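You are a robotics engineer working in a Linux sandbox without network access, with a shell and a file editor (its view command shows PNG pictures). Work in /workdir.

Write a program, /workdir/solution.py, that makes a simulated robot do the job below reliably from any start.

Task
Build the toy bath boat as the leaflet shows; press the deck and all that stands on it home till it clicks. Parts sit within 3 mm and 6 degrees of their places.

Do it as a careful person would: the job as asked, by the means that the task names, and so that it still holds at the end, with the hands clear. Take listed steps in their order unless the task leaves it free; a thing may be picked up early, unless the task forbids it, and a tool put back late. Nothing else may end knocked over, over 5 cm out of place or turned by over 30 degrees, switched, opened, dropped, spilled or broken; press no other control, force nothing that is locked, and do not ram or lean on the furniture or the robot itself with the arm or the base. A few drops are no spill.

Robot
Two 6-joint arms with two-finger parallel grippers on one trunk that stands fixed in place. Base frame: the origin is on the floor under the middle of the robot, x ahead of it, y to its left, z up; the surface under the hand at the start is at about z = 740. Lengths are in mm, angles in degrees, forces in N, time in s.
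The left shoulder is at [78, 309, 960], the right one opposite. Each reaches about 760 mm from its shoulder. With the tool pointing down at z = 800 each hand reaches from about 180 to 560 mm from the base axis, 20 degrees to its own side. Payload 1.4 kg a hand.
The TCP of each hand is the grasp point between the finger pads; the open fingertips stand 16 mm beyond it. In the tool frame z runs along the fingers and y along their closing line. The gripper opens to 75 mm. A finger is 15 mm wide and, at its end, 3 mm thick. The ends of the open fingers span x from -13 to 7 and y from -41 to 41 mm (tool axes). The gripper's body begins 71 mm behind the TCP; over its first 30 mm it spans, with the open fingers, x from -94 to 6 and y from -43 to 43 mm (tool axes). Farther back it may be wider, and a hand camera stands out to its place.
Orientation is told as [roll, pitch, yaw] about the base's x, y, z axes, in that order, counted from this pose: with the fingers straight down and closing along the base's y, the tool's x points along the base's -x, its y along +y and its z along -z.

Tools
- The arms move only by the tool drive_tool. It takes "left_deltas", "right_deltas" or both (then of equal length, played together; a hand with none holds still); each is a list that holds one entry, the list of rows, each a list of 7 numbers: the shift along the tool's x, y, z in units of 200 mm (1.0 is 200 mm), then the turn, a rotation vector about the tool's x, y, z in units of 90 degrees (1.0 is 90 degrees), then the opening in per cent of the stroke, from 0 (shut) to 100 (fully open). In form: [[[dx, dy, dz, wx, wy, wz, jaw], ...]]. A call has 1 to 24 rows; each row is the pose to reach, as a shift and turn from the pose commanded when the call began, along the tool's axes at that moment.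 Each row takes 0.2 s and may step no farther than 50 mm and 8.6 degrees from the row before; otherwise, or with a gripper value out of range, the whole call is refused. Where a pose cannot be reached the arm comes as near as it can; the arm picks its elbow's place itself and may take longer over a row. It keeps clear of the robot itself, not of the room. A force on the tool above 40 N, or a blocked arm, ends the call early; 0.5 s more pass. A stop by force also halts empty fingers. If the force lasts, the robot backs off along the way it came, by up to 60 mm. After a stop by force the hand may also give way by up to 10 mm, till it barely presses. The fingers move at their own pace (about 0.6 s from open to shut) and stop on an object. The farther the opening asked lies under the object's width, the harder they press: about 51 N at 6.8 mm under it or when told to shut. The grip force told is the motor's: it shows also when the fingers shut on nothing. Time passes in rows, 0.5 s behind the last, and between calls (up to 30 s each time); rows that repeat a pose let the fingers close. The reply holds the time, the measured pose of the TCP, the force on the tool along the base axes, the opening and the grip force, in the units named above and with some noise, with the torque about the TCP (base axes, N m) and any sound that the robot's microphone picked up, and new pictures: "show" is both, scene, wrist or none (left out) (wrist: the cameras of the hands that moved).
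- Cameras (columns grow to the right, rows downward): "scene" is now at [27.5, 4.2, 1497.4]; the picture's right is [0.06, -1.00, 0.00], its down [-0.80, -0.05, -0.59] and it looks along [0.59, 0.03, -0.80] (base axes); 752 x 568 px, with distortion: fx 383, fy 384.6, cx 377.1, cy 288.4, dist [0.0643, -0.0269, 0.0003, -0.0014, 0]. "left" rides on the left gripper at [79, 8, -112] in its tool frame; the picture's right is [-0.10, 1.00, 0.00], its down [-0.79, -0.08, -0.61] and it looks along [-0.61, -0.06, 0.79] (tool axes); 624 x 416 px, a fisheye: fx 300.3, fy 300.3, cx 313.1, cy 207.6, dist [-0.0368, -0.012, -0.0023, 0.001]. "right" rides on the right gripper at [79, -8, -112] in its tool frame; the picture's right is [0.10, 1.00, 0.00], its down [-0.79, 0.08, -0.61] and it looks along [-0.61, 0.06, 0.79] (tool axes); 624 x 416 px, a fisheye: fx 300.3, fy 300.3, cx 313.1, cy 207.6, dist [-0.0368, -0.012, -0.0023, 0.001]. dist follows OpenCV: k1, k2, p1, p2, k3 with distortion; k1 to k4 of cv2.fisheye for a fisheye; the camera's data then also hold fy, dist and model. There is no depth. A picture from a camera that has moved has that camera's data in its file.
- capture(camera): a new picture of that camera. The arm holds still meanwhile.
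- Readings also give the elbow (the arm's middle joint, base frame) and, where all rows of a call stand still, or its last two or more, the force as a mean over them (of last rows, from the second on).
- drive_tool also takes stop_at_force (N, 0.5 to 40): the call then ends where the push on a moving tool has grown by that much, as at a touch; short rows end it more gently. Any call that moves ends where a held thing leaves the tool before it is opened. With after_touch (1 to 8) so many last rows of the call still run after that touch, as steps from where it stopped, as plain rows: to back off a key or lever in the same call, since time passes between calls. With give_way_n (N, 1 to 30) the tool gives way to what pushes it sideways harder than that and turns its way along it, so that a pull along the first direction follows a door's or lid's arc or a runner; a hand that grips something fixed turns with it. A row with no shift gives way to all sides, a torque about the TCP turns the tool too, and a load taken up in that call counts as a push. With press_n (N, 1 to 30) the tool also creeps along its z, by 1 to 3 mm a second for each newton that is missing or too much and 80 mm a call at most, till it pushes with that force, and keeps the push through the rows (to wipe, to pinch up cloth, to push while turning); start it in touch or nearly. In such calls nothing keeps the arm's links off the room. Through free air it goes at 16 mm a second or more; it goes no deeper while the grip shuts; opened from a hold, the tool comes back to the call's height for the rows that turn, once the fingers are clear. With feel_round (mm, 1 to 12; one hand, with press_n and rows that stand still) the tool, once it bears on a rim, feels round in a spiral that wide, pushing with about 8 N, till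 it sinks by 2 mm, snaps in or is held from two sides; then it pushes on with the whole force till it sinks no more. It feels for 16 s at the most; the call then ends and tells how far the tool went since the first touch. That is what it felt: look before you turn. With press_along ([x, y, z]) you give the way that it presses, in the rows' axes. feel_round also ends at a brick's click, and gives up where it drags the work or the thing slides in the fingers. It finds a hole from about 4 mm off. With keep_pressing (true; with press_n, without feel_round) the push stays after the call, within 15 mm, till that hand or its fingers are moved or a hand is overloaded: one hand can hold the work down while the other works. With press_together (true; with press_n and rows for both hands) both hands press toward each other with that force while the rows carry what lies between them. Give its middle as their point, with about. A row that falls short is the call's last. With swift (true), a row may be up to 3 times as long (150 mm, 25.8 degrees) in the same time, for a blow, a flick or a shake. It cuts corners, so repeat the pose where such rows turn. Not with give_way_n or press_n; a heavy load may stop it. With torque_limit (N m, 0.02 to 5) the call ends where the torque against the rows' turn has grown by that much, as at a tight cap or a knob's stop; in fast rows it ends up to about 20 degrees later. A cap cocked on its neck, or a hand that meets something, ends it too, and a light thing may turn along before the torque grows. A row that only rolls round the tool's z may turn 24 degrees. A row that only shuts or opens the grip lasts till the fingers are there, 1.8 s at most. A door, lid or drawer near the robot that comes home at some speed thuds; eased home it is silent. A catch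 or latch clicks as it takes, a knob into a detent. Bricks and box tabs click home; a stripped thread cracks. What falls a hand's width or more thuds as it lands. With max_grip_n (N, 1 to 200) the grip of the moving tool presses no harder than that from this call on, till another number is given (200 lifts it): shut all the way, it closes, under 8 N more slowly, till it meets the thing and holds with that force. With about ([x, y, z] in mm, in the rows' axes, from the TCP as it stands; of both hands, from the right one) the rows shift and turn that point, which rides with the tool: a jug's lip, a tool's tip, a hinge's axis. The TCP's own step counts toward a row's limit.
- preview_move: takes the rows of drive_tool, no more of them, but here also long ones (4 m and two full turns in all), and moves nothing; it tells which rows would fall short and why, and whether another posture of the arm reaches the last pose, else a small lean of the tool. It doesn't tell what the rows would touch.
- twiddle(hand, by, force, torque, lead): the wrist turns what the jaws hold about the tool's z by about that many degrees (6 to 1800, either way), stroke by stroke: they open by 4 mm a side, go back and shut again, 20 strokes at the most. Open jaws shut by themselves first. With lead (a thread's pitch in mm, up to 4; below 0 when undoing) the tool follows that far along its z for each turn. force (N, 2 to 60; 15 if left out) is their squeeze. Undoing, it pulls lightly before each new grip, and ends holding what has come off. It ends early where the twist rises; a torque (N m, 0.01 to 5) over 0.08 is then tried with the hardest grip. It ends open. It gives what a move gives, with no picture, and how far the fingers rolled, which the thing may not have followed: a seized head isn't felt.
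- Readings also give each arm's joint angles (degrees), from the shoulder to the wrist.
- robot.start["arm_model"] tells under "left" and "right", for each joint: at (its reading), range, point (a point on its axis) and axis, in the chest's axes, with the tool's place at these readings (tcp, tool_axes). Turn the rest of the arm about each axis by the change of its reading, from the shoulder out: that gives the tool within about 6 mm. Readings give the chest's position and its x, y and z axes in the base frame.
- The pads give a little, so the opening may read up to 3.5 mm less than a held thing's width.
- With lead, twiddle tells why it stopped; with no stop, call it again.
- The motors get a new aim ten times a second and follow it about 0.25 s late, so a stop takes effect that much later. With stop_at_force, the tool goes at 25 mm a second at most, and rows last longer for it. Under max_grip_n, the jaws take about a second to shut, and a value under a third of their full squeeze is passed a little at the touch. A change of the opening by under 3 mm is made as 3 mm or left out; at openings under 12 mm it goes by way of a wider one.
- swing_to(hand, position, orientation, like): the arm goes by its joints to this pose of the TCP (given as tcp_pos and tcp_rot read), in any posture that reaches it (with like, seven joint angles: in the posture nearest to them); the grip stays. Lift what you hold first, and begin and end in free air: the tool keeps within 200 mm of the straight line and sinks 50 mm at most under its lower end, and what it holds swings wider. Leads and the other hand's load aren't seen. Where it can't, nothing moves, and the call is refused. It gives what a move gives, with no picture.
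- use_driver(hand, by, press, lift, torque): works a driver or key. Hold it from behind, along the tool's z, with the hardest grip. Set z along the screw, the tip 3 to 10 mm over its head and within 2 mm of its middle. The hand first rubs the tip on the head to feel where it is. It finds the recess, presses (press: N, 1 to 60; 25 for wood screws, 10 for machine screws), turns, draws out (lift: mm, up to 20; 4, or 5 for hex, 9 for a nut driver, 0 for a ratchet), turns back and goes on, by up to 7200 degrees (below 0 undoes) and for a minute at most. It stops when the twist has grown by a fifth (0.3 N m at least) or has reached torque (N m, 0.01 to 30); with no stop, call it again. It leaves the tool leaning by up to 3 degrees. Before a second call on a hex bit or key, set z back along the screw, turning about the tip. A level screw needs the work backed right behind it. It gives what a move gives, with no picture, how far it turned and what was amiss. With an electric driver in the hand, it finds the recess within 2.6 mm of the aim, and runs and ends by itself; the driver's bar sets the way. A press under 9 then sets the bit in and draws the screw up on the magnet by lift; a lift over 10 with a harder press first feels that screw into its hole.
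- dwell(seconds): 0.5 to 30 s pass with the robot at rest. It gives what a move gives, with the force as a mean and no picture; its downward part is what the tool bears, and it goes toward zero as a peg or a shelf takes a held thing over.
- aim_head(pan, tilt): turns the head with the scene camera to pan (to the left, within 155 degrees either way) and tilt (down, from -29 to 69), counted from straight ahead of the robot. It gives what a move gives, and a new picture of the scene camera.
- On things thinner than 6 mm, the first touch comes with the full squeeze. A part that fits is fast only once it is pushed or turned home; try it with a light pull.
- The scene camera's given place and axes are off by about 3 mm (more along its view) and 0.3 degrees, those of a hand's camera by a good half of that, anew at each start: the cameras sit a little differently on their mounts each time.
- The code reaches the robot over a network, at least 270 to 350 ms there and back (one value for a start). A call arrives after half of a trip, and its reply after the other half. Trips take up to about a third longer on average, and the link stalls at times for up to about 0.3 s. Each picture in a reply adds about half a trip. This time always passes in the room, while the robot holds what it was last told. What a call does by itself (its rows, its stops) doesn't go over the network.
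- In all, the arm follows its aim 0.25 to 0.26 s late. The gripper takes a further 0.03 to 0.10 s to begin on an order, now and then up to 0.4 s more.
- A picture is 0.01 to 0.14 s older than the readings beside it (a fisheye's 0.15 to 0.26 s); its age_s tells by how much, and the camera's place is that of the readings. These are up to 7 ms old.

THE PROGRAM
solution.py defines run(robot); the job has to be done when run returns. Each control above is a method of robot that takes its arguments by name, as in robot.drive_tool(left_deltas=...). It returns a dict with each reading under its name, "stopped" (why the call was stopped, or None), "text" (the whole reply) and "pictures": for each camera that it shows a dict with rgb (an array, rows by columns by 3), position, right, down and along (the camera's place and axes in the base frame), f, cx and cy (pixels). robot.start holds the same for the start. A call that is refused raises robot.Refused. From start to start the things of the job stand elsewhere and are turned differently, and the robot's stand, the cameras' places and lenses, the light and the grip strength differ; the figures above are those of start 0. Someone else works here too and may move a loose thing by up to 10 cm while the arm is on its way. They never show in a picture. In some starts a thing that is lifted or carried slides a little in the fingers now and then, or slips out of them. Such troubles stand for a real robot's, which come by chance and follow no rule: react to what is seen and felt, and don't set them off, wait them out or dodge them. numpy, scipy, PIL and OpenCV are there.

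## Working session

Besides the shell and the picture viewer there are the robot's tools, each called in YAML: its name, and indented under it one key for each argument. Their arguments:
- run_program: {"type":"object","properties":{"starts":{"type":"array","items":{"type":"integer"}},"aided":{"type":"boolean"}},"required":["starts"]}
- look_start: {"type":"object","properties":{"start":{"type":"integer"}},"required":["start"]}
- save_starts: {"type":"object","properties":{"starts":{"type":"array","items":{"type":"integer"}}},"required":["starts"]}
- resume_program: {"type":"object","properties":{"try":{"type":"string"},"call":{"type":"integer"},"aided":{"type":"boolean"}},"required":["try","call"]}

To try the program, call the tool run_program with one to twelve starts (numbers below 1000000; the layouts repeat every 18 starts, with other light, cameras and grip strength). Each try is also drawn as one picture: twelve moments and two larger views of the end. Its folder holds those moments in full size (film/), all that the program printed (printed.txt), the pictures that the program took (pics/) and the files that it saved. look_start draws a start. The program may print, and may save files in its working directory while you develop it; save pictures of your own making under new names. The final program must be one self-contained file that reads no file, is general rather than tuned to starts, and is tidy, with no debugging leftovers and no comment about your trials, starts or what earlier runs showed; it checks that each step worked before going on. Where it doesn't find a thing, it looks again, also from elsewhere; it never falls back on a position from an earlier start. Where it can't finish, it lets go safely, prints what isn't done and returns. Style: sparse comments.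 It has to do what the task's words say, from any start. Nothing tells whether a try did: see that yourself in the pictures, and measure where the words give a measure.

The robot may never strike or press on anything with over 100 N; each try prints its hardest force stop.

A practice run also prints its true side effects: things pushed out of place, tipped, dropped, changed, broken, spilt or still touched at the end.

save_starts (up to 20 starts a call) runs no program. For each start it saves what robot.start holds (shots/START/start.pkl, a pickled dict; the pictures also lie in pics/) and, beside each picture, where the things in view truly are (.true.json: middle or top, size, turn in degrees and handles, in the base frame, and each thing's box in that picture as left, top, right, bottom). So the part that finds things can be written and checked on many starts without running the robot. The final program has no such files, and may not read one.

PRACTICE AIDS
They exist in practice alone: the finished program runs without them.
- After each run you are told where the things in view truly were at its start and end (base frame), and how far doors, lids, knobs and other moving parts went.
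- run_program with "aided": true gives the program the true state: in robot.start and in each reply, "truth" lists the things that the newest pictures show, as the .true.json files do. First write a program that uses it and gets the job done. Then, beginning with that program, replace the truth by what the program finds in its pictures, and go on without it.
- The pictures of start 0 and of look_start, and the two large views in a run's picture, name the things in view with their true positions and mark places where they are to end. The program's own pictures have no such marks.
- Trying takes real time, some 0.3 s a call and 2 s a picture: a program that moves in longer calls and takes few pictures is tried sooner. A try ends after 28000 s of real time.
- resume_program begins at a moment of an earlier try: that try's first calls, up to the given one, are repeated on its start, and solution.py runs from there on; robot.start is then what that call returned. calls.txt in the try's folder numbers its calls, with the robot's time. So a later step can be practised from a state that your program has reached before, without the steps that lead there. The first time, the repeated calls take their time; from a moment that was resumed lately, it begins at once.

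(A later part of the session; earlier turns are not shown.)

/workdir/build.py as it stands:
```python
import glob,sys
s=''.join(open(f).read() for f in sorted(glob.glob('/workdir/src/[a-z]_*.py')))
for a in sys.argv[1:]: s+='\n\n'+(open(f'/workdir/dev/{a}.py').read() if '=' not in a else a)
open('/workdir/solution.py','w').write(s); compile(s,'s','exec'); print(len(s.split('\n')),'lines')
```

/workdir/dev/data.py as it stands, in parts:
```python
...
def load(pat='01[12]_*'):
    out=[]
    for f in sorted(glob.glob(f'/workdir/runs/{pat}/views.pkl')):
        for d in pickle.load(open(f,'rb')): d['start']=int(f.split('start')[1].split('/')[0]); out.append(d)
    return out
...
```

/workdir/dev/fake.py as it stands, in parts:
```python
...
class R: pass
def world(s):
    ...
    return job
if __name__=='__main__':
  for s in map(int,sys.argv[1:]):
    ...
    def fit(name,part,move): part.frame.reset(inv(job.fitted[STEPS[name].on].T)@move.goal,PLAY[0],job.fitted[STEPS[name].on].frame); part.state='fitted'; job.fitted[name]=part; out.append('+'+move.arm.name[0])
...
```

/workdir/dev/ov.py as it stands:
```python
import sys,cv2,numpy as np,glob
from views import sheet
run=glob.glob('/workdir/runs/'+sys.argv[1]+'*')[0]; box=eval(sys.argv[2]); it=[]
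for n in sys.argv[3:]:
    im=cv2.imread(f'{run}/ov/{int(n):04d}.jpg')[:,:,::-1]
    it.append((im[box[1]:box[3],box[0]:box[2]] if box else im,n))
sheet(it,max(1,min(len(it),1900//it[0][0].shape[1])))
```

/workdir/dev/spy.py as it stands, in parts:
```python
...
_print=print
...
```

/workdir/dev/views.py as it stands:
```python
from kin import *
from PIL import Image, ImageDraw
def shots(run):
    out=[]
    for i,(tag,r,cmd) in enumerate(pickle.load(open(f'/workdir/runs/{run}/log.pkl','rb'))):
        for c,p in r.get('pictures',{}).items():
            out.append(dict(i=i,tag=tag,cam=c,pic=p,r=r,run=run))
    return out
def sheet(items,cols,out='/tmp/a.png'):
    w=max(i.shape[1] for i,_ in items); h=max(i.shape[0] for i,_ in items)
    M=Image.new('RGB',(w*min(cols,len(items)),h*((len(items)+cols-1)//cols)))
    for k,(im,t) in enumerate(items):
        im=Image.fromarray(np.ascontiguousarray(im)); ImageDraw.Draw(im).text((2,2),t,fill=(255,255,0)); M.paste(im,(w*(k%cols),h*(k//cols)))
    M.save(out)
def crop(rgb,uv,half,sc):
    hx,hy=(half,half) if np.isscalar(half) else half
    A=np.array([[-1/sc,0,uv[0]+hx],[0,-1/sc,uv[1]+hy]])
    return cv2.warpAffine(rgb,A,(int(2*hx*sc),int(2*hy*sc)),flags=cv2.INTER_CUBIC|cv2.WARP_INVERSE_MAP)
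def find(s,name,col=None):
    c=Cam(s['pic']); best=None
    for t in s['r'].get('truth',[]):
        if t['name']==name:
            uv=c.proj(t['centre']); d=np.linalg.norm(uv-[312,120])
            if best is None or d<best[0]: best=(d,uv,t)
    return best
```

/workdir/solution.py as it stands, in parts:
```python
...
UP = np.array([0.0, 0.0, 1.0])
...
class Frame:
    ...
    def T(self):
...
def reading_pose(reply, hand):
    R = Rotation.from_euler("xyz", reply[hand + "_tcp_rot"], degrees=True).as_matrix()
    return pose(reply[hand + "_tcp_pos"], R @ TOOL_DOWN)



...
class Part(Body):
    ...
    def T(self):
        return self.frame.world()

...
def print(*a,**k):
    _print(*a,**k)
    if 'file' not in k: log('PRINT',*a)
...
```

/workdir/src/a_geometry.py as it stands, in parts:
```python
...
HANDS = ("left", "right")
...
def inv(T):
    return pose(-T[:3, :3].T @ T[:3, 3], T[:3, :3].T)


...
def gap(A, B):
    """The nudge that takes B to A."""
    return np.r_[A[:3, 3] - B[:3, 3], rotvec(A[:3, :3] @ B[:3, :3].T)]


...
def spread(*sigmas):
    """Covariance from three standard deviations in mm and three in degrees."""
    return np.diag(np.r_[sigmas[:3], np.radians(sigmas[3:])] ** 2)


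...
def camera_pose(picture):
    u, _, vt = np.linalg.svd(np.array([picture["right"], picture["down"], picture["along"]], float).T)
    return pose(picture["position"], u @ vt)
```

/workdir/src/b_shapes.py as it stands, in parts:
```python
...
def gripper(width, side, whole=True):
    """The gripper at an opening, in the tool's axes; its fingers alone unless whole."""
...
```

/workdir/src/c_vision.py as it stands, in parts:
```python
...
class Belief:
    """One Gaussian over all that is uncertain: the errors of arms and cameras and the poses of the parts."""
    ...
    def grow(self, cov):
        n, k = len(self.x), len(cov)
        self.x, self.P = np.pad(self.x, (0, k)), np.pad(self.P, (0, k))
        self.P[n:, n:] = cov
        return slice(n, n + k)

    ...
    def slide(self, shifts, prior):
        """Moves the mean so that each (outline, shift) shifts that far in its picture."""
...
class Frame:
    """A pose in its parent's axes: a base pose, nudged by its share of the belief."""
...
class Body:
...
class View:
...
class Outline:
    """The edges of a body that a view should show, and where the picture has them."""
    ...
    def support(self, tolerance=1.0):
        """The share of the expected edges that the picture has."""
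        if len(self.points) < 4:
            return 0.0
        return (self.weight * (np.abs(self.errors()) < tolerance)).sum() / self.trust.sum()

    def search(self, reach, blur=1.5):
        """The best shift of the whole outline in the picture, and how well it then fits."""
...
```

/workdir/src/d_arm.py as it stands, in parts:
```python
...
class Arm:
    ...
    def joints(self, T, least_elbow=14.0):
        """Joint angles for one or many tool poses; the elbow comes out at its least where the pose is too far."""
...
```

View /tmp/a.png

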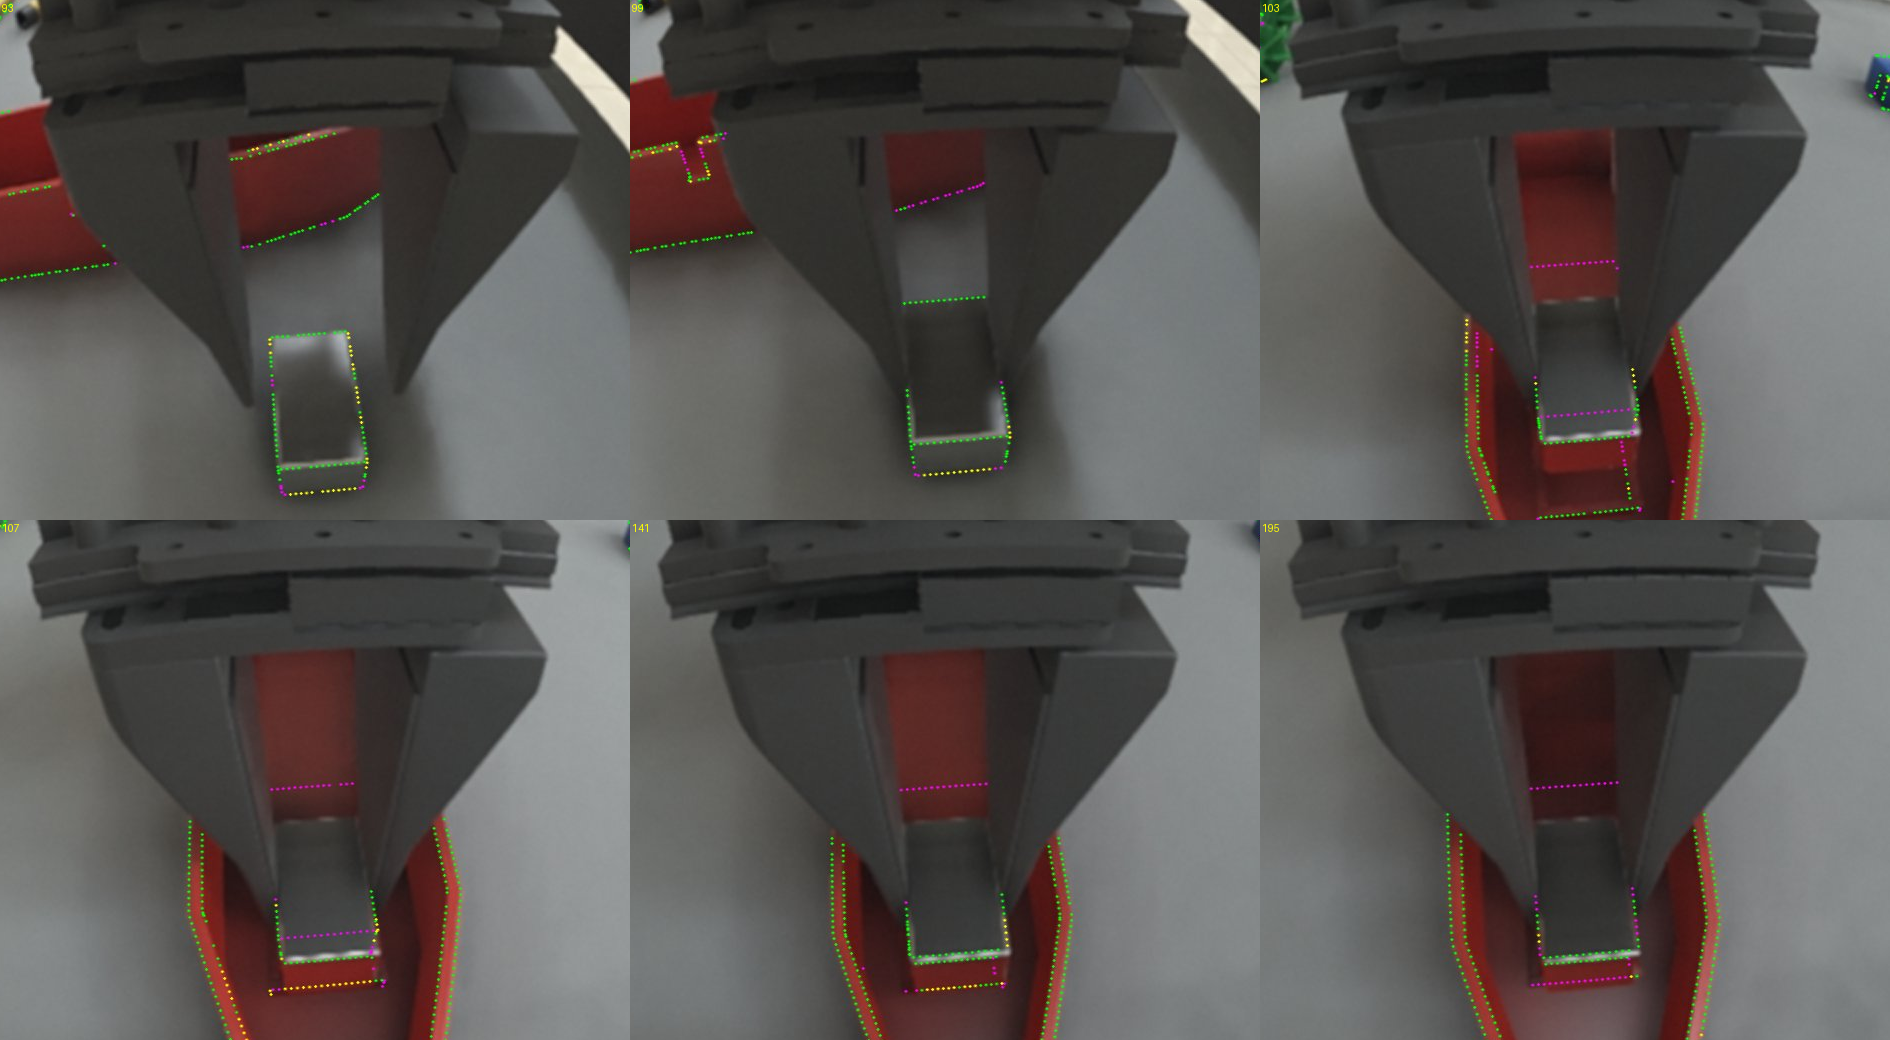

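```bash
cd /workdir; head -130 runs/012_start11/log.txt | cut -c1-200 | grep -v "settle\|press"
```

```text
  look 7 scene  
  found 7 hull [462.9  30.7 760. ] up [0. 0. 1.] support 0.9  true-est [0.1 2.3 0. ] tilt 0 yaw -93.0/-92
  found 7 deck [555.2  80.6 756.8] up [ 0. -0.  1.] support 0.94  true-est [-1.2  1.4  0.2] tilt 0 yaw -86.0/-86
  found 7 board [ 621.6 -172.3  750. ] up [-0.  0.  1.] support 0.98 
  found 7 mast [ 608.1 -135.1  794.8] up [-0. -0.  1.] support 0.92  true-est [-4.1  3.1  0.2] tilt 0 yaw -70.0/111
  found 7 cabin [308.4 -66.7 758. ] up [-0. -0.  1.] support 0.81  true-est [ 0.6  3.7 -0. ] tilt 0 yaw -46.0/-46
  found 7 axle [674.2  19.7 765.2] up [ 0. -0.  1.] support 0.75  true-est [-1.2  1.3 -0.2] tilt 0 yaw -130.0/50
  found 7 wheelhouse [463.5 216.6 753. ] up [ 1.  0. -0.] support 0.87  true-est [ 1.5  0.4 -0. ] tilt 90 yaw 149.0/-173
  found 7 roof [ 411.7 -141.6  749.5] up [ 0. -0.  1.] support 1.0  true-est [-1.7  3.6 -0.5] tilt 0 yaw 161.0/160
  found 7 stack [ 336.1 -272.2  748.9] up [1.  0.1 0. ] support 0.96  true-est [-1.1  6.2  0.1] tilt 90 yaw 109.0/-161
  found 7 stack [ 467.1 -151.6  748.9] up [1.  0.1 0. ] support 1.0  true-est [-1.1  3.6  0.1] tilt 90 yaw 112.0/-158
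  found 7 ring [331.  305.4 744.5] up [0. 0. 1.] support 0.88  true-est [ 3.   0.6 -0.5] tilt 0 yaw 9.0/-5
  found 7 ring [555.5 299.5 744.5] up [0. 0. 1.] support 0.85  true-est [ 0.5 -0.5 -0.5] tilt 0 yaw 119.0/-5
  found 7 pennant [ 511.2 -232.2  743.8] up [ 0.2  1.  -0. ] support 0.87  true-est [-2.2  5.2  0.2] tilt 90 yaw 30.0/31
  found 7 beacon [ 368.5 -322.9  748.9] up [ 0. -0.  1.] support 1.0  true-est [-1.5  6.9  0.1] tilt 0 yaw -77.0/-5
  found 7 bollard [308.   90.8 748. ] up [-0. -0.  1.] support 1.0  true-est [ 2.   2.2 -0. ] tilt 0 yaw 116.0/-10
  found 7 bollard [408.5 236.2 748. ] up [0. 0. 1.] support 1.0  true-est [2.5 0.8 0. ] tilt 0 yaw -168.0/-4
  found 7 ballast [344.   75.5 749. ] up [-0. -0.  1.] support 0.53  true-est [16.   9.5  0. ] tilt 0 yaw 120.0/120
  look 8 hand  
  look 10 hand hull=0.9 ball=0.2 
  look 11 hand penn=0.0 
  look 14 hand hull=0.9 ball=0.2 
  look 16 scene hull=0.9 ball=0.5 
INSPECT ballast call 16 [345.3  76.8 749. ]
  look 19 hand hull=0.9 
  found 19 ballast [360.7  85.5 749. ] up [0. 0. 1.] support 0.69  true-est [-0.7 -0.5  0. ] tilt 0 yaw 120.0/121
PICK ballast call 19 t=61.7 left at[360.7  85.5 749. ] z-axis[-0.  0. -1.] q[ 38.  45.  95.  40.  90. -21.] hold(0, 0, 13.5) pad(0.0, 0.0, 5.5) open 34.0 -> [270. 200. 740.] up[0. 0. 1.] q[ 16.  20. 1
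  look 21 hand hull=0.9 ball=0.0 
PRINT Setback: the ballast is not where it was
  look 25 scene hull=0.9 ball=0.0 
  found 25 ballast [381.5 133.3 749. ] up [-0. -0.  1.] support 0.89  true-est [-0.5  0.7  0. ] tilt 0 yaw 122.0/121
INSPECT cabin call 25 [310.1 -65.5 758.1]
  look 28 hand hull=1.0 
  found 28 cabin [310.4 -65.4 758.1] up [-0.  0.  1.] support 0.94  true-est [-1.4  2.4 -0.1] tilt 0 yaw -46.0/-46
PICK cabin call 28 t=84.4 right at[310.4 -65.4 758.1] z-axis[-0.  0. -1.] q[ 36.  33. 114.  33.  90.  82.] hold(0, 0, 22) pad(0.0, 0.0, 5.5) open 52.0 -> [ 270. -160.  740.] up[0. 0. 1.] q[ 43.  19. 1
  look 30 hand hull=1.0 
  look 33 hand hull=0.9 mast=0.3 
  look 40 hand hull=1.0 cabi*=0.7 mast=0.5  held [ 0.4 -0.2 -0.4  0.   0.  -0. ] sd[0.2 0.2 0.3 0.4 0.4 0.3] true-est [-1.3  2.  -0.2] tilt 0 yaw -46.0/-46
  width 38.9
  look 44 hand hull=1.0 cabi*=0.6  held [ 0.4 -0.2 -0.5  0.1 -0.   0. ] sd[0.2 0.2 0.2 0.4 0.4 0.2] true-est [-0.6  4.1 -1.6] tilt 1 yaw 120.0/120
  lower 52 left 3.0 F[-1.1 -1.6 10.4] lead[ -2.7  -0.8 -10.2] 
  look 55 hand hull=0.9 
INSPECT hull call 55 [465.7  33.3 759.9]
  look 57 hand ball=0.0 axle=0.1 deck=0.0 boll=0.1 boll=0.1 ring=0.1 whee=0.2 mast=0.1 boar=0.1 
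  found 57 hull [453.5  24.5 759.9] up [-0. -0.  1.] support 0.45  true-est [9.5 8.5 0.1] tilt 0 yaw -93.0/-93
PICK hull call 57 t=131.0 right at[453.5  24.5 759.9] z-axis[ 0.   0.3 -1. ] q[ 39.  62.  57.  51.  79. -47.] hold(0, 0, 30) pad(0.0, 0.0, 5.5) open 70.0 -> [345.   0. 740.] up[0. 0. 1.] q[ 47.  40.  
  look 59 hand hull=0.0 
PRINT Setback: the hull is not where it was
  look 63 scene hull=0.1 
  found 63 hull [465.2  33.3 760. ] up [0. 0. 1.] support 0.9  true-est [-2.2 -0.3  0. ] tilt 0 yaw -93.0/-92
INSPECT hull call 63 [465.2  33.3 760. ]
  look 66 hand  
  found 66 hull [465.7  33.8 760. ] up [0. 0. 1.] support 0.93  true-est [-2.7 -0.8 -0. ] tilt 0 yaw -93.0/-92
PICK hull call 66 t=154.2 right at[465.7  33.8 760. ] z-axis[ 0.   0.3 -0.9] q[ 38.  62.  57.  48.  75. -48.] hold(0, 0, 30) pad(0.0, 0.0, 5.5) open 70.0 -> [345.   0. 740.] up[0. 0. 1.] q[ 48.  38. 1
  look 71 hand hull=0.9 ball=0.2 axle=0.3 deck=0.4 boll=0.1 boll=0.3 
  look 75 hand hull=0.0 ball=0.1 axle=0.3 deck=0.0 boll=0.0 boll=0.0 ring=0.3 whee=0.0 
PRINT Setback: the hull is not where it was
  look 79 scene hull=0.9 
INSPECT hull call 79 [468.4  37.1 760.1]
  look 82 hand  
  found 82 hull [468.9  36.3 760.1] up [0. 0. 1.] support 0.93  true-est [-2.9 -1.3 -0.1] tilt 0 yaw -92.0/-92
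PICK hull call 82 t=192.9 right at[468.9  36.3 760.1] z-axis[ 0.   0.4 -0.9] q[ 37.  60.  62.  42.  71. -49.] hold(0, 0, 30) pad(0.0, 0.0, 5.5) open 70.0 -> [345.   0. 740.] up[0. 0. 1.] q[ 50.  36. 1
  look 87 hand hull=0.9 
  look 91 hand hull=0.0 ball=0.3 axle=0.4 deck=0.0 boll=0.1 boll=0.1 ring=0.1 whee=0.3 
PRINT Setback: the hull is not where it was
  look 95 scene hull=0.9 
INSPECT hull call 95 [469.   35.6 760.1]
  look 98 hand  
  found 98 hull [468.8  36.3 760.1] up [0. 0. 1.] support 0.94  true-est [-2.8 -1.3 -0.1] tilt 0 yaw -92.0/-92
PICK hull call 98 t=231.7 right at[468.8  36.3 760.1] z-axis[ 0.   0.4 -0.9] q[ 37.  60.  62.  42.  71. -49.] hold(0, 0, 30) pad(0.0, 0.0, 5.5) open 70.0 -> [345.   0. 740.] up[0. 0. 1.] q[ 50.  36. 1
  look 103 hand hull=0.9 
  look 106 hand hull=0.5 
  look 113 hand hull*=0.8 ball=0.3  held [-0.2 -0.1 -0.6  0.  -0.2  0.1] sd[0.2 0.2 0.2 0.2 0.1 0.2] true-est [-2.1 -0.3 -0.3] tilt 0 yaw -92.0/-91
  width 57.4
  look 116 hand hull*=0.8  held [-0.2 -0.2 -0.6  0.1 -0.2 -0. ] sd[0.1 0.1 0.2 0.1 0.1 0.1] true-est [-1.   0.8 -0.2] tilt 1 yaw -180.0/-180
  lower 124 left 1.7 F[0.9 0.7 5.4] lead[ 0.2 -1.3 -9.7] 
  look 127 hand hull=0.7 
INSPECT hull call 127 [345.    0.5 760. ]
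  look 129 hand  
  found 129 hull [344.8  -0.1 760. ] up [-0. -0.  1.] support 0.94  true-est [-0.8  1.1  0. ] tilt 0 yaw 180.0/-180
  look 132 scene hull=0.8 
INSPECT ballast call 132 [381.1 134.3 749. ]
  look 135 hand hull=0.9 penn=0.0 
  look 140 hand hull=0.8 
  found 140 ballast [381.6 134.4 749. ] up [-0. -0.  1.] support 0.83  true-est [-0.6 -0.4  0. ] tilt 0 yaw 122.0/122
PICK ballast call 140 t=318.5 left at[381.6 134.4 749. ] z-axis[ 0.  0. -1.] q[ 31.  42.  98.  40.  90. -28.] hold(0, 0, 13.5) pad(0.4, 0.0, 10.5) open 34.0 -> [317.7   0.2 743.4] up[-0.  0.  1.] q[45
  look 145 hand hull=0.9 
  look 148 hand hull=0.8 
  look 155 hand hull=0.8 ball*=0.8  held [-0.2  0.1 -0.6 -0.   0.1 -0. ] sd[0.3 0.2 0.3 0.4 0.5 0.6] true-est [-1.  -1.2  0.2] tilt 0 yaw 122.0/122
  width 21.4
FIT ballast
   !! call 157 stopped in row 4 (left hand): the held thing left the tool; the commanded pose is now the measured one ['stopped in row 4 (left hand): the held thing left the tool; the commanded pose i
PRINT Setback: the left arm stopped: stopped in row 4 (left hand): the held thing left the tool; the commanded pose is now the measured one
  look 162 scene hull=0.8 
  found 162 ballast [356.1 126.3 749. ] up [ 0. -0.  1.] support 0.51  true-est [ 6.9 -0.3  0. ] tilt 0 yaw 89.0/90
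INSPECT ballast call 162 [356.1 126.3 749. ]
  look 165 hand hull=0.9 
  found 165 ballast [364.  126.3 749. ] up [-0.  0.  1.] support 0.68  true-est [-1.  -0.3  0. ] tilt 0 yaw 89.0/-90
PICK ballast call 165 t=371.2 left at[364.  126.3 749. ] z-axis[ 0.  0. -1.] q[ 36.  38. 106.  36.  90. -55.] hold(0, 0, 13.5) pad(0.4, 0.0, 10.5) open 34.0 -> [317.9   0.2 743.3] up[0. 0. 1.] q[45. 4
  look 167 hand hull=0.7 
  look 170 hand hull=0.7 
  look 182 hand hull=0.7 ball*=0.6  held [-1.   0.2 -1.1 -0.1 -0.   0.1] sd[0.3 0.2 0.3 0.4 0.5 0.6] true-est [-1.7 -1.1 -0.3] tilt 0 yaw 90.0/-90
  width 21.4
FIT ballast
  look 186 hand hull=0.8 ball*=0.4  held [ -6.1   0.1 -10.4  -0.1  -2.7   0.2] sd[1.  0.2 1.8 0.5 2.  0.5] true-est [ -4.5   0.6 -10.1] tilt 1 yaw 180.0/0
  look 192 hand hull=0.7 ball*=0.4  held [ -6.2   0.1 -10.5  -0.1  -2.7   0.2] sd[0.8 0.2 1.6 0.5 1.7 0.5] true-est [-5.2  0.9 -9.5] tilt 2 yaw 180.0/0
  lower 204 left 15.7 F[ 1.6  1.7 10.3] lead[ -7.1   4.1 -21.6] at[-0.2  0.7 14.2  0.2  0.  -0. ]
  look 210 hand hull=0.7 ball*=0.4  held [ -6.1   0.1 -10.6  -0.1  -2.8   0.2] sd[0.7 0.2 1.4 0.5 1.6 0.5] true-est [-5.8  0.3 -9.3] tilt 3 yaw 180.0/0
  look 216 hand hull=0.8 ball*=0.4  held [ -6.2   0.  -10.6  -0.1  -2.9   0.2] sd[0.7 0.2 1.3 0.5 1.5 0.4] true-est [-5.6  0.3 -9.3] tilt 3 yaw 180.0/-0
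  lower 228 left 15.8 F[ 1.9 -1.1  9.6] lead[ -4.9   5.7 -21.8] at[-0.2  0.9 14.3  0.2 -0.   0.1]
```

```bash
cd /workdir/dev; python ov.py 012_start11 150,50,1100,800 57 59 71 75 ; sed -n '55,59p;71,76p' ../runs/012_start11/calls.txt | cut -c1-300; grep -n -A3 "look 71\|look 87" ../runs/012_start11/log.txt
```

```text
55 126.4 s capture
56 131.0 s drive_tool
57 131.3 s capture
58 135.6 s drive_tool
59 135.9 s capture
71 170.8 s capture
72 172.5 s drive_tool
73 173.7 s drive_tool
74 174.7 s drive_tool
75 175.1 s capture
76 177.3 s drive_tool
58:  look 71 hand hull=0.9 ball=0.2 axle=0.3 deck=0.4 boll=0.1 boll=0.3 
59-  settle 74 miss 8.8
60-  look 75 hand hull=0.0 ball=0.1 axle=0.3 deck=0.0 boll=0.0 boll=0.0 ring=0.3 whee=0.0 
61-PRINT Setback: the hull is not where it was
--
67:  look 87 hand hull=0.9 
68-  settle 90 miss 0.8
69-  look 91 hand hull=0.0 ball=0.3 axle=0.4 deck=0.0 boll=0.1 boll=0.1 ring=0.1 whee=0.3 
70-PRINT Setback: the hull is not where it was
--
374:  look 875 hand hull=0.2 ball*=0.4  held [-4.7 -0.2 -9.1  0.2 -1.6 -0.2] sd[0.5 0.2 1.  0.5 1.3 0.4] true-est [-5.4  0.7 -9.2] tilt 1 yaw -176.0/4
375-  settle 880 miss 0.7
376-  lower 885 left 10.1 F[-0.3  0.8  5.2] lead[ -6.7   3.3 -10.8] at[ 1.6  0.8  8.7 -0.1 -0.1  0. ]
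377-  press 886 4 F[-0.8  2.4  4.2] lead[-2.3  3.9 -9.8] at[ 0.1 -0.3  9.  -0.5 -0.1  0.1]
```

View /tmp/a.png

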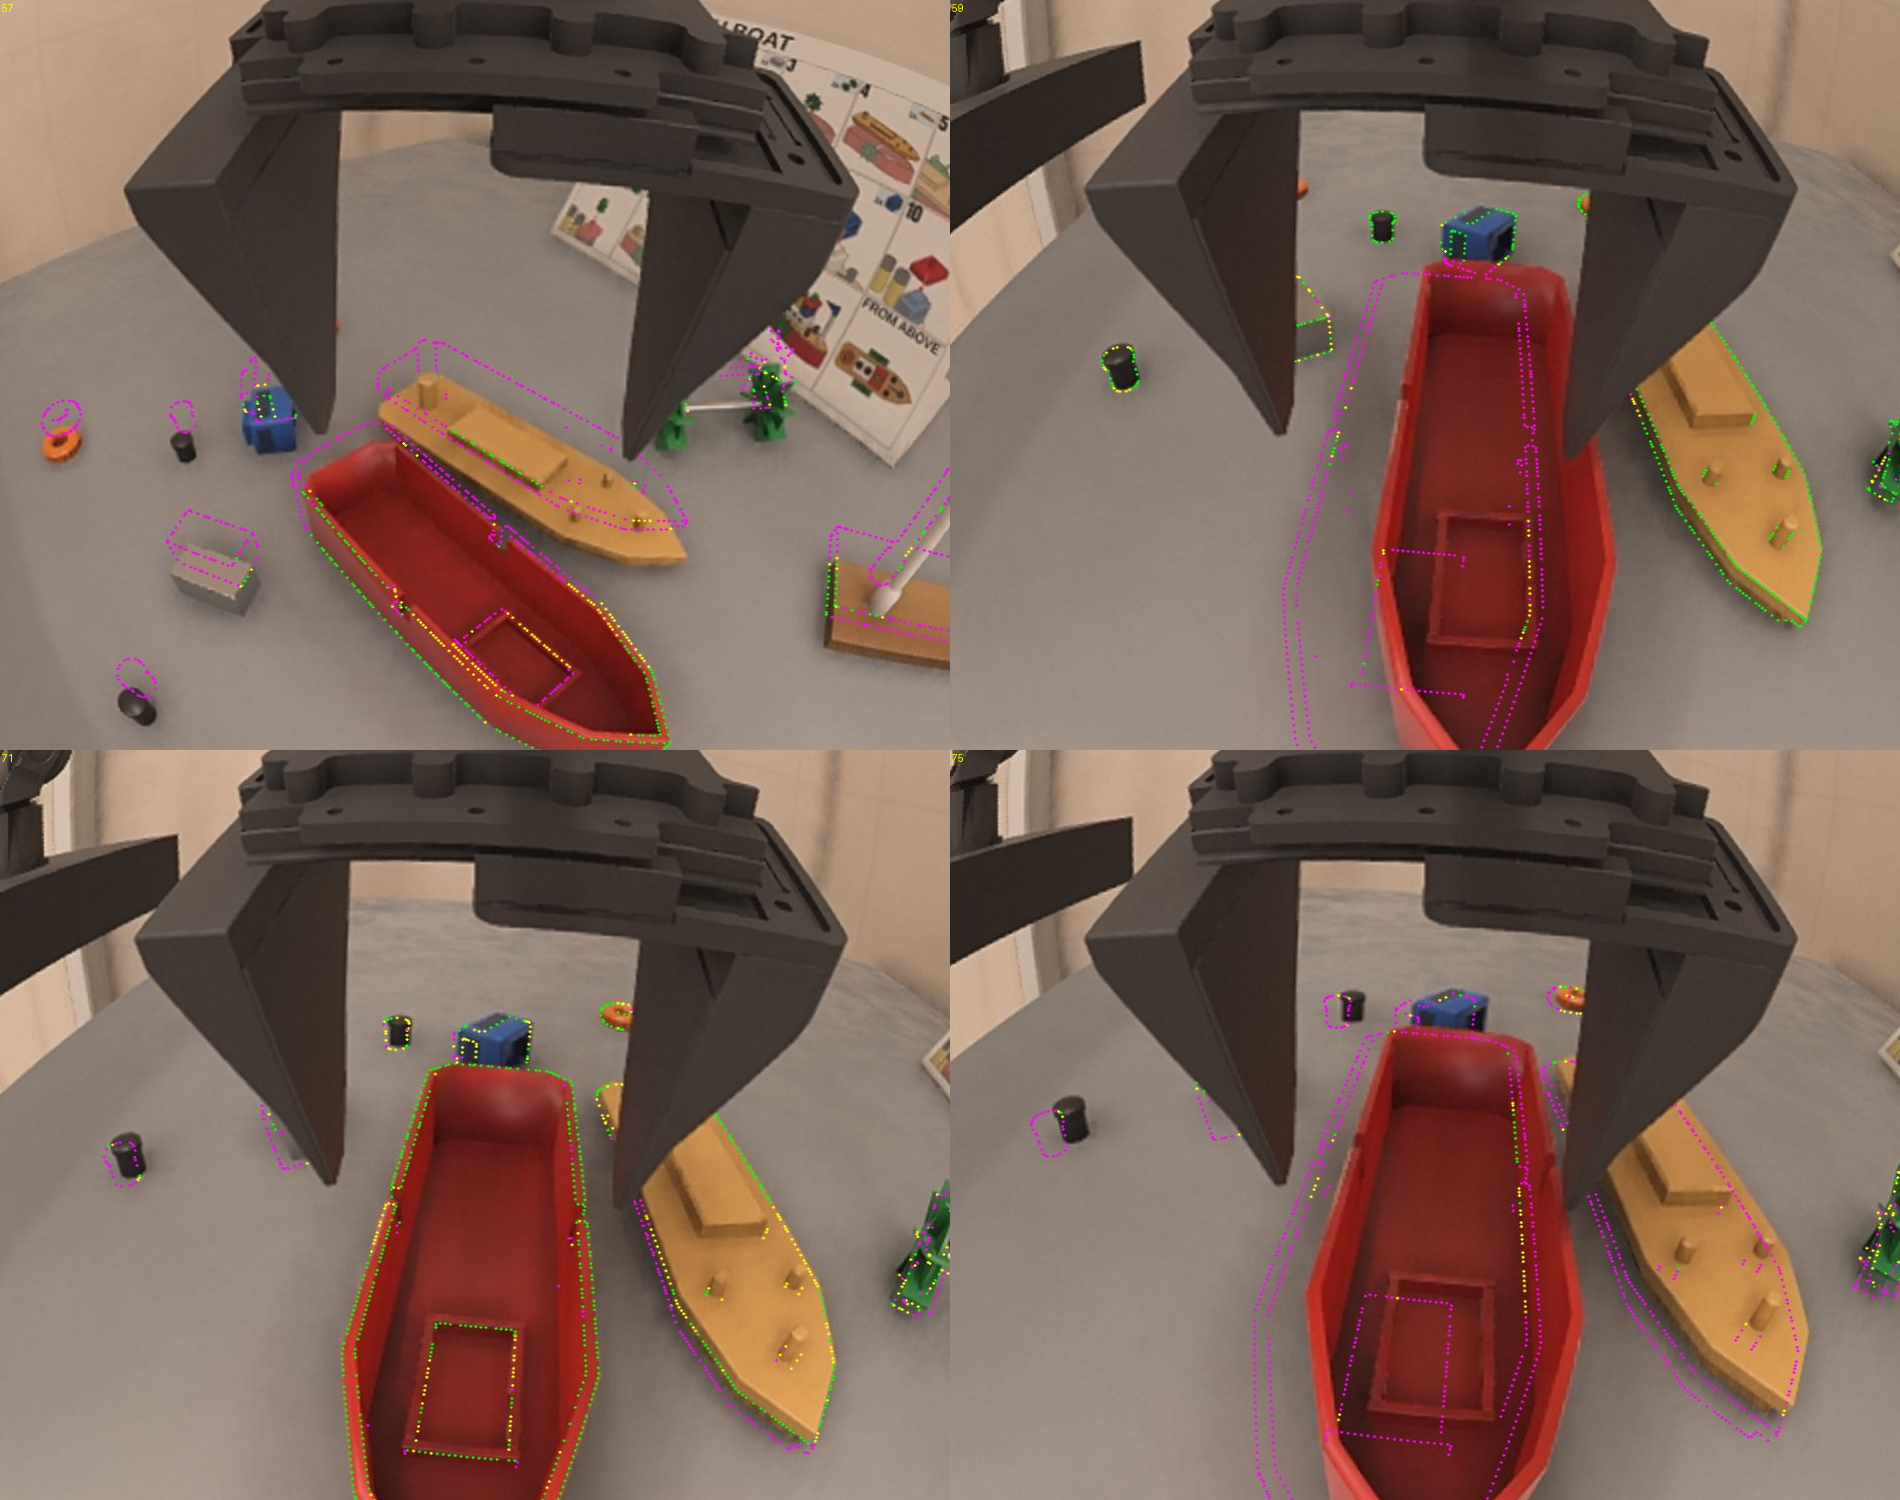

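```bash
cd /workdir; ls runs/012_start11/pics | sed -n 1,90p | tr '\n' ' '; cat runs/012_start11/pics/*_right.json | tail -30; cat dev/truth.py dev/lib.py; tail -5 runs/012_start11/calls.txt
```

```text
000_left.json 000_left.png 000_right.json 000_right.png 000_scene.json 000_scene.png 001_left.json 001_left.png 002_right.json 002_right.png 003_scene.json 003_scene.png 009_scene.json 009_scene.png 010_left.json 010_left.png 014_left.json 014_left.png 015_right.json 015_right.png 020_right.json 020_right.png 023_scene.json 023_scene.png 027_left.json 027_left.png 030_left.json 030_left.png 035_scene.json 035_scene.png 039_right.json 039_right.png 042_right.json 042_right.png 045_right.json 045_right.png 054_right.json 054_right.png 059_right.json 059_right.png 072_right.json 072_right.png 075_right.json 075_right.png 077_right.json 077_right.png 083_scene.json 083_scene.png 087_left.json 087_left.png 093_right.json 093_right.png 098_right.json 098_right.png 1007_left.json 1007_left.png 1020_left.json 1020_left.png 103_scene.json 103_scene.png 106_left.json 106_left.png 112_right.json 112_right.png 117_right.json 117_right.png 122_scene.json 122_scene.png 125_left.json 125_left.png 131_right.json 131_right.png 134_right.json 134_right.png 142_right.json 142_right.png 146_right.json 146_right.png 157_right.json 157_right.png 160_right.json 160_right.png 163_scene.json 163_scene.png 166_left.json 166_left.png 172_right.json 172_right.png 178_left.json 178_left.png {"position": [186.4, -69.6, 1074.7], "right": [-0.1052, 0.9943, -0.0182], "down": [0.792, 0.0949, 0.6031], "along": [0.6014, 0.0491, -0.7974], "f": 300.3, "cx": 313.1, "cy": 207.6, "fy": 300.3, "dist": [-0.0368, -0.012, -0.0023, 0.001], "model": "fisheye", "age_s": 0.182}{"position": [186.4, -69.6, 1074.7], "right":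 [-0.1055, 0.9943, -0.0183], "down": [0.7919, 0.0952, 0.6033], "along": [0.6016, 0.0491, -0.7973], "f": 300.3, "cx": 313.1, "cy": 207.6, "fy": 300.3, "dist": [-0.0368, -0.012, -0.0023, 0.001], "model": "fisheye", "age_s": 0.19}{"position": [151.3, -457.0, 1097.3], "right": [0.7918, 0.6107, -0.0019], "down": [0.4852, -0.627, 0.6095], "along": [0.371, -0.4835, -0.7928], "f": 300.3, "cx": 313.1, "cy": 207.6, "fy": 300.3, "dist": [-0.0368, -0.012, -0.0023, 0.001], "model": "fisheye", "age_s": 0.165}{"position": [240.6, -250.3, 1044.0], "right": [-0.1177, 0.9928, 0.0208], "down": [0.8406, 0.0885, 0.5344], "along": [0.5286, 0.0803, -0.845], "f": 300.3, "cx": 313.1, "cy": 207.6, "fy": 300.3, "dist": [-0.0368, -0.012, -0.0023, 0.001], "model": "fisheye", "age_s": 0.182}{"position": [273.2, -129.2, 980.5], "right": [-0.7647, 0.6442, 0.0132], "down": [0.5606, 0.655, 0.5066], "along": [0.3177, 0.3949, -0.8621], "f": 300.3, "cx": 313.1, "cy": 207.6, "fy": 300.3, "dist": [-0.0368, -0.012, -0.0023, 0.001], "model": "fisheye", "age_s": 0.188}{"position": [257.4, -19.7, 914.7], "right": [0.6199, 0.7758, -0.118], "down": [0.6753, -0.4508, 0.5838], "along": [0.3997, -0.4415, -0.8033], "f": 300.3, "cx": 313.1, "cy": 207.6, "fy": 300.3, "dist": [-0.0368, -0.012, -0.0023, 0.001], "model": "fisheye", "age_s": 0.173}{"position": [262.6, -18.0, 898.7], "right": [0.6262, 0.7732, -0.1007], "down": [0.6645, -0.4617, 0.5876], "along": [0.4078, -0.4348, -0.8029], "f": 300.3, "cx": 313.1, "cy": 207.6, "fy": 300.3, "dist": [-0.0368, -0.012, -0.0023, 0.001], "model": "fisheye", "age_s": 0.194}{"position": [262.6, -18.5, 879.7], "right": [0.6283, 0.7705, -0.1068], "down": [0.6661, -0.462, 0.5856], "along": [0.4019, -0.4391, -0.8036], "f": 300.3, "cx": 313.1, "cy": 207.6, "fy": 300.3, "dist": [-0.0368, -0.012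, -0.0023, 0.001], "model": "fisheye", "age_s": 0.169}{"position": [332.7, -226.9, 904.3], "right": [-0.7977, -0.5917, 0.1164], "down": [-0.4179, 0.6814, 0.6009], "along": [-0.4349, 0.4308, -0.7907], "f": 300.3, "cx": 313.1, "cy": 207.6, "fy": 300.3, "dist": [-0.0368, -0.012, -0.0023, 0.001], "model": "fisheye", "age_s": 0.176}{"position": [332.5, -225.8, 906.1], "right": [-0.7929, -0.5973, 0.12], "down": [-0.4231, 0.6816, 0.5969], "along": [-0.4384, 0.4225, -0.7932], "f": 300.3, "cx": 313.1, "cy": 207.6, "fy": 300.3, "dist": [-0.0368, -0.012, -0.0023, 0.001], "model": "fisheye", "age_s": 0.18}{"position": [374.3, -69.0, 993.6], "right": [-0.7227, 0.6909, -0.0188], "down": [0.4728, 0.514, 0.7157], "along": [0.5042, 0.5084, -0.6981], "f": 300.3, "cx": 313.1, "cy": 207.6, "fy": 300.3, "dist": [-0.0368, -0.012, -0.0023, 0.001], "model": "fisheye", "age_s": 0.176}{"position": [469.0, -87.4, 900.8], "right": [-0.996, -0.0634, 0.0627], "down": [0.0047, 0.6642, 0.7476], "along": [-0.089, 0.7448, -0.6613], "f": 300.3, "cx": 313.1, "cy": 207.6, "fy": 300.3, "dist": [-0.0368, -0.012, -0.0023, 0.001], "model": "fisheye", "age_s": 0.193}{"position": [487.6, -80.7, 897.1], "right": [-0.9978, -0.063, 0.0202], "down": [-0.0199, 0.5761, 0.8171], "along": [-0.0632, 0.815, -0.5761], "f": 300.3, "cx": 313.1, "cy": 207.6, "fy": 300.3, "dist": [-0.0368, -0.012, -0.0023, 0.001], "model": "fisheye", "age_s": 0.185}{"position": [492.2, -78.1, 879.4], "right": [-0.9976, -0.068, 0.0101], "down": [-0.0304, 0.5692, 0.8216], "along": [-0.0616, 0.8194, -0.5699], "f": 300.3, "cx": 313.1, "cy": 207.6, "fy": 300.3, "dist": [-0.0368, -0.012, -0.0023, 0.001], "model": "fisheye", "age_s": 0.198}{"position": [491.8, -85.1, 882.6], "right": [-0.997, -0.0746, 0.0218], "down": [-0.0192, 0.5082, 0.861], "along":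 [-0.0753, 0.8579, -0.5081], "f": 300.3, "cx": 313.1, "cy": 207.6, "fy": 300.3, "dist": [-0.0368, -0.012, -0.0023, 0.001], "model": "fisheye", "age_s": 0.17}{"position": [490.5, -86.3, 864.8], "right": [-0.9965, -0.0787, 0.0284], "down": [-0.0157, 0.5083, 0.861], "along": [-0.0822, 0.8575, -0.5078], "f": 300.3, "cx": 313.1, "cy": 207.6, "fy": 300.3, "dist": [-0.0368, -0.012, -0.0023, 0.001], "model": "fisheye", "age_s": 0.166}{"position": [489.7, -87.0, 885.1], "right": [-0.9969, -0.0751, 0.0258], "down": [-0.0159, 0.5065, 0.8621], "along": [-0.0779, 0.859, -0.5061], "f": 300.3, "cx": 313.1, "cy": 207.6, "fy": 300.3, "dist": [-0.0368, -0.012, -0.0023, 0.001], "model": "fisheye", "age_s": 0.175}{"position": [491.0, -86.7, 865.6], "right": [-0.9962, -0.0779, 0.0379], "down": [-0.0074, 0.5105, 0.8599], "along": [-0.0863, 0.8564, -0.5092], "f": 300.3, "cx": 313.1, "cy": 207.6, "fy": 300.3, "dist": [-0.0368, -0.012, -0.0023, 0.001], "model": "fisheye", "age_s": 0.196}{"position": [489.7, -87.0, 845.2], "right": [-0.996, -0.0786, 0.0423], "down": [-0.0041, 0.5138, 0.8579], "along": [-0.0892, 0.8543, -0.512], "f": 300.3, "cx": 313.1, "cy": 207.6, "fy": 300.3, "dist": [-0.0368, -0.012, -0.0023, 0.001], "model": "fisheye", "age_s": 0.198}{"position": [238.4, -17.5, 874.4], "right": [-0.1123, 0.9874, -0.1115], "down": [0.5175, 0.154, 0.8418], "along": [0.8482, 0.0368, -0.5283], "f": 300.3, "cx": 313.1, "cy": 207.6, "fy": 300.3, "dist": [-0.0368, -0.012, -0.0023, 0.001], "model": "fisheye", "age_s": 0.191}{"position": [236.3, -20.3, 871.7], "right": [-0.1114, 0.9855, -0.1283], "down": [0.5169, 0.1678, 0.8395], "along": [0.8487, 0.0272, -0.528], "f": 300.3, "cx": 313.1, "cy": 207.6, "fy": 300.3, "dist": [-0.0368, -0.012, -0.0023, 0.001], "model": "fisheye", "age_s": 0.169}{"position":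 [269.0, -113.1, 992.2], "right": [-0.7981, 0.6021, -0.0242], "down": [0.4059, 0.5669, 0.7168], "along": [0.4452, 0.5623, -0.6968], "f": 300.3, "cx": 313.1, "cy": 207.6, "fy": 300.3, "dist": [-0.0368, -0.012, -0.0023, 0.001], "model": "fisheye", "age_s": 0.165}{"position": [330.7, 21.3, 929.7], "right": [-0.8631, 0.5046, -0.0199], "down": [0.328, 0.5902, 0.7375], "along": [0.384, 0.63, -0.675], "f": 300.3, "cx": 313.1, "cy": 207.6, "fy": 300.3, "dist": [-0.0368, -0.012, -0.0023, 0.001], "model": "fisheye", "age_s": 0.188}from models import *
from views import shots
def rpyR(rpy): return Rotation.from_euler('xyz',rpy,degrees=True).as_matrix()@TOOL_DOWN
def tcp(r,h): return pose(r[h+'_tcp_pos'],rpyR(r[h+'_tcp_rot']))
def truth_poses(t,shape):
    """candidate poses"""
    n=NAMES[t['name']]; c=np.array(t['centre'])
    if t['tilt']==0: Rs=[rot('z',t['yaw'])]
    else: Rs=[rot('z',t['yaw']+180)@rot('y',-90)] if n!='pennant' else [rot('z',t['yaw'])@M for M in (rot('x',90)@rot('z',10),rot('x',-90)@rot('z',-10))]
    out=[]
    for R in Rs:
        p=c-R@shape.middle
        if n!='mast': p[2]=TABLE-(shape.corners@R.T)[:,2].min()
        out.append(pose(p,R))
    return out
def crude_gripper(w):
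    S=[(box(-94,6,-50,50,-130,-68),'finger')]
    for s in (-1,1):
        S.append((np.r_[box(-8,5,s*w/2-s,s*(w/2+6),17,17)[:4],box(-85,12,s*w/2-s,s*(w/2+26),-71,-71)[:4]],'finger'))
    return Shape(S,10)
def localize(v,hand,bodies,reach=30):
    ol=[o for o in (Outline(v,b,bodies) for b in bodies) if len(o.points)>=8]
    use=[]
    for o in ol:
        sh,sc=o.search(reach,2.0)
        if sc>0.45:
            o.found=v.project(o.place())+sh; o.weight=np.full(len(o.points),min(1,20/len(o.points))); use.append(o)
    for sc in (20,10,5): adjust(use,[hand],sc)
    return fit([(v,o.body) for o in ol],[hand],bodies,(6,4,2))
import glob,pickle,os
for _f in sorted(glob.glob('/workdir/src/[a-z]_*.py')):
    exec(compile(open(_f).read(),_f,'exec'))
np.set_printoptions(precision=2,suppress=True,linewidth=170)
961 1376.3 s drive_tool
962 1378.2 s drive_tool
963 1378.5 s capture
964 1384.8 s drive_tool
965 1385.8 s drive_tool
```

```bash
cd /workdir/dev; cat > loc.py <<'E'
import sys; sys.path.insert(0,'/workdir'); import json,glob,os
from fake import *
def load(f):
    p=json.load(open(f[:-4]+'.json')); p['rgb']=cv2.imread(f)[:,:,::-1].copy(); return p
def localize(view,frame,bodies,reach=40):
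    b=frame.belief; prior=b.x.copy(); sh=[]
    for body in bodies:
        o=Outline(view,body,bodies)
        if o.trust.sum()>8:
            s,sc=o.search(reach,2.0)
            if sc>0.4: sh.append((o,s))
    b.slide(sh,prior)
    ol,P=b.fit([(view,o.body) for o,_ in sh],bodies,(6,4,2),prior)
    ol=[o for o in ol if o.support()>.4]
    ol,P=b.fit([(view,o.body) for o in ol],bodies,(3,2),prior)
    return ol
if __name__=='__main__':
    run=glob.glob('/workdir/runs/'+sys.argv[1])[0]; s=int(run.split('start')[1])%18; hand=sys.argv[2]; last=int(sys.argv[3]); skip=sys.argv[4:]
    job=world(s); arm=job.rig.arms[HANDS.index(hand)]
    bodies=[Body(p.shape,Frame(p.T)) for p in job.rig.known if p.kind not in skip+['pennant','board']]
    mount=inv(arm.hand.base)@camera_pose(job.rig.robot.start['pictures'][hand])
    np.set_printoptions(precision=2,suppress=True,linewidth=190)
    for f in sorted(glob.glob(f'{run}/pics/*_{hand}.png'),key=lambda f:int(os.path.basename(f).split('_')[0])):
        n=int(os.path.basename(f).split('_')[0])
        if n>last: break
        p=load(f); b=Belief(); T=camera_pose(p)@inv(mount); H=Frame(T,None,b,b.grow(spread(15,15,15,5,5,5)))
        v=View(p,Frame(mount,H),[Body(gripper(70,arm.side),H)])
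        try: ol=localize(v,H,bodies)
        except Exception as e: solution._print(n,'fail'); continue
        q=arm.joints(T); solution._print(n,len(ol),q.round(),'dq',arm.joints(H.T)-q,'gap',gap(H.T,T)*[1,1,1,57.3,57.3,57.3])
E
python loc.py 012_start11 right 142 cabin ballast
```

```text
0 11 [44. 17. 90. 75. 90. 44.] dq [ 3.06 -4.84  5.58 -7.31  0.06  4.32] gap [-8.89 18.07 -0.14  4.78 -4.55 -1.27]
2 11 [44. 17. 90. 75. 90. 44.] dq [ 3.06 -4.85  5.61 -7.33  0.05  4.34] gap [-8.95 18.08 -0.2   4.79 -4.54 -1.28]
15 1 [-58.   7.  96.  77.  90.   0.] dq [-0.95 -1.57 -0.62 -2.19  2.49  2.52] gap [ -2.4  -14.47   7.79  -5.03  -0.31  -3.56]
20 12 [ 11.  12. 105.  68.  88.  10.] dq [ 0.62 -6.44  6.64 -7.23 -0.32  2.13] gap [-1.16  5.19 -2.38  1.62 -6.78 -1.52]
39 4 [42. 35. 88. 64. 90. -3.] dq [ 2.73 -5.21  7.25 -8.51 -0.1   4.49] gap [-11.07  16.76  -2.32   4.26  -4.89  -1.76]
42 6 [ 35.  32. 106.  48.  90.  79.] dq [ 2.13 -4.5   6.74 -8.87 -0.2   3.4 ] gap [-3.81 13.83 -0.09  3.86 -5.41 -1.27]
45 4 [ 34.  35. 107.  45.  90.  79.] dq [ 2.18 -4.49  6.85 -8.98 -0.15  3.5 ] gap [-4.14 14.02  0.95  3.82 -5.4  -1.33]
54 4 [ 34.  38. 107.  41.  90.  79.] dq [ 2.09 -4.75  7.26 -9.09 -0.39  3.37] gap [-5.41 13.19  2.41  3.98 -5.26 -1.3 ]
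59 6 [ 41.  19. 130.  37.  90. -80.] dq [ 3.23 -5.42  5.81 -6.79 -0.44  5.14] gap [-10.69  11.83   2.97   4.38  -4.64  -1.93]
72 5 [ 41.  19. 130.  38.  90. -80.] dq [ 3.48 -5.36  5.78 -6.86 -0.48  5.22] gap [-11.21  12.91   2.63   4.46  -4.64  -1.76]
75 8 [38. 58. 38. 76. 90. -2.] dq [  1.9  -11.05  17.72 -15.46   0.25   2.97] gap [-4.36 19.38 12.37  5.87 -6.55 -1.06]
77 6 [ 38.  69.  36.  72.  79. -49.] dq [  1.65 -13.85  26.65 -19.93   0.19   3.07] gap [-16.05   6.74   0.5    4.26  -4.98  -1.37]
93 6 [ 37.  72.  27.  72.  75. -50.] dq [  1.51 -18.5   36.35 -24.73   0.38   2.95] gap [-22.68   0.29   0.38   3.93  -4.71  -1.36]
98 6 [ 37.  74.  28.  69.  75. -50.] dq [  1.53 -20.06  39.72 -26.54   0.36   2.88] gap [-28.09  -3.59   0.45   3.96  -4.71  -1.27]
112 7 [ 36.  68.  38.  64.  71. -51.] dq [  1.84 -13.79  26.49 -19.61   1.25   3.54] gap [-18.82   4.74   3.59   3.13  -4.87  -1.72]
117 7 [ 36.  68.  42.  60.  71. -51.] dq [  1.79 -11.91  22.74 -17.93   1.11   3.45] gap [-15.07   7.36   5.07   3.32  -4.98  -1.64]
131 6 [ 36.  67.  40.  63.  71. -51.] dq [  1.46 -12.81  24.72 -18.83   0.46   2.87] gap [-16.11   4.82   2.93   3.71  -4.69  -1.29]
134 6 [ 36.  69.  40.  62.  70. -51.] dq [  1.81 -12.2   23.27 -17.92   1.12   3.49] gap [-15.62   7.12   4.97   3.13  -4.8   -1.66]
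142 6 [ 36.  70.  43.  58.  70. -51.] dq [  1.3  -11.01  21.56 -17.47   0.3    2.76] gap [-12.23   6.33   3.76   3.78  -4.67  -1.3 ]
```

```bash
cd /workdir; cp solution.py /tmp/keep.py; cat > dev/exp3.py <<'E'
def run(robot):
    import pickle
    np.set_printoptions(precision=1,suppress=True,linewidth=190)
    r=robot.start; out=[]
    def snap(tag):
        r=robot.dwell(seconds=0.5); c=robot.capture(camera='right'); out.append((tag,r,c))
        print(tag,r['time_s'],r['right_tcp_pos'],r['right_tcp_rot'],r['right_joint angles'],r['right_ft_force'],r['right_moment'],r['right_elbow']); return r
    r=snap('a'); r=snap('b'); print(r['text'])
    rad=np.array([np.cos(.65),np.sin(.65),0])
    for d in (-15*rad,-15*rad,-15*rad,-30*rad,30*rad,15*rad,15*rad,15*rad,-17*UP,40*UP,40*UP):
        R=reading_pose(r,'right')[:3,:3]
        x=robot.drive_tool(right_deltas=[[np.r_[R.T@d/200,0,0,0,93].tolist()]],show='none')
        if x['stopped'] or 'reach' in x['text']: print(x['text'])
        r=snap(str(d))
    pickle.dump(out,open('out.pkl','wb'))
E
python build.py exp3
```

```text
1927 lines
```

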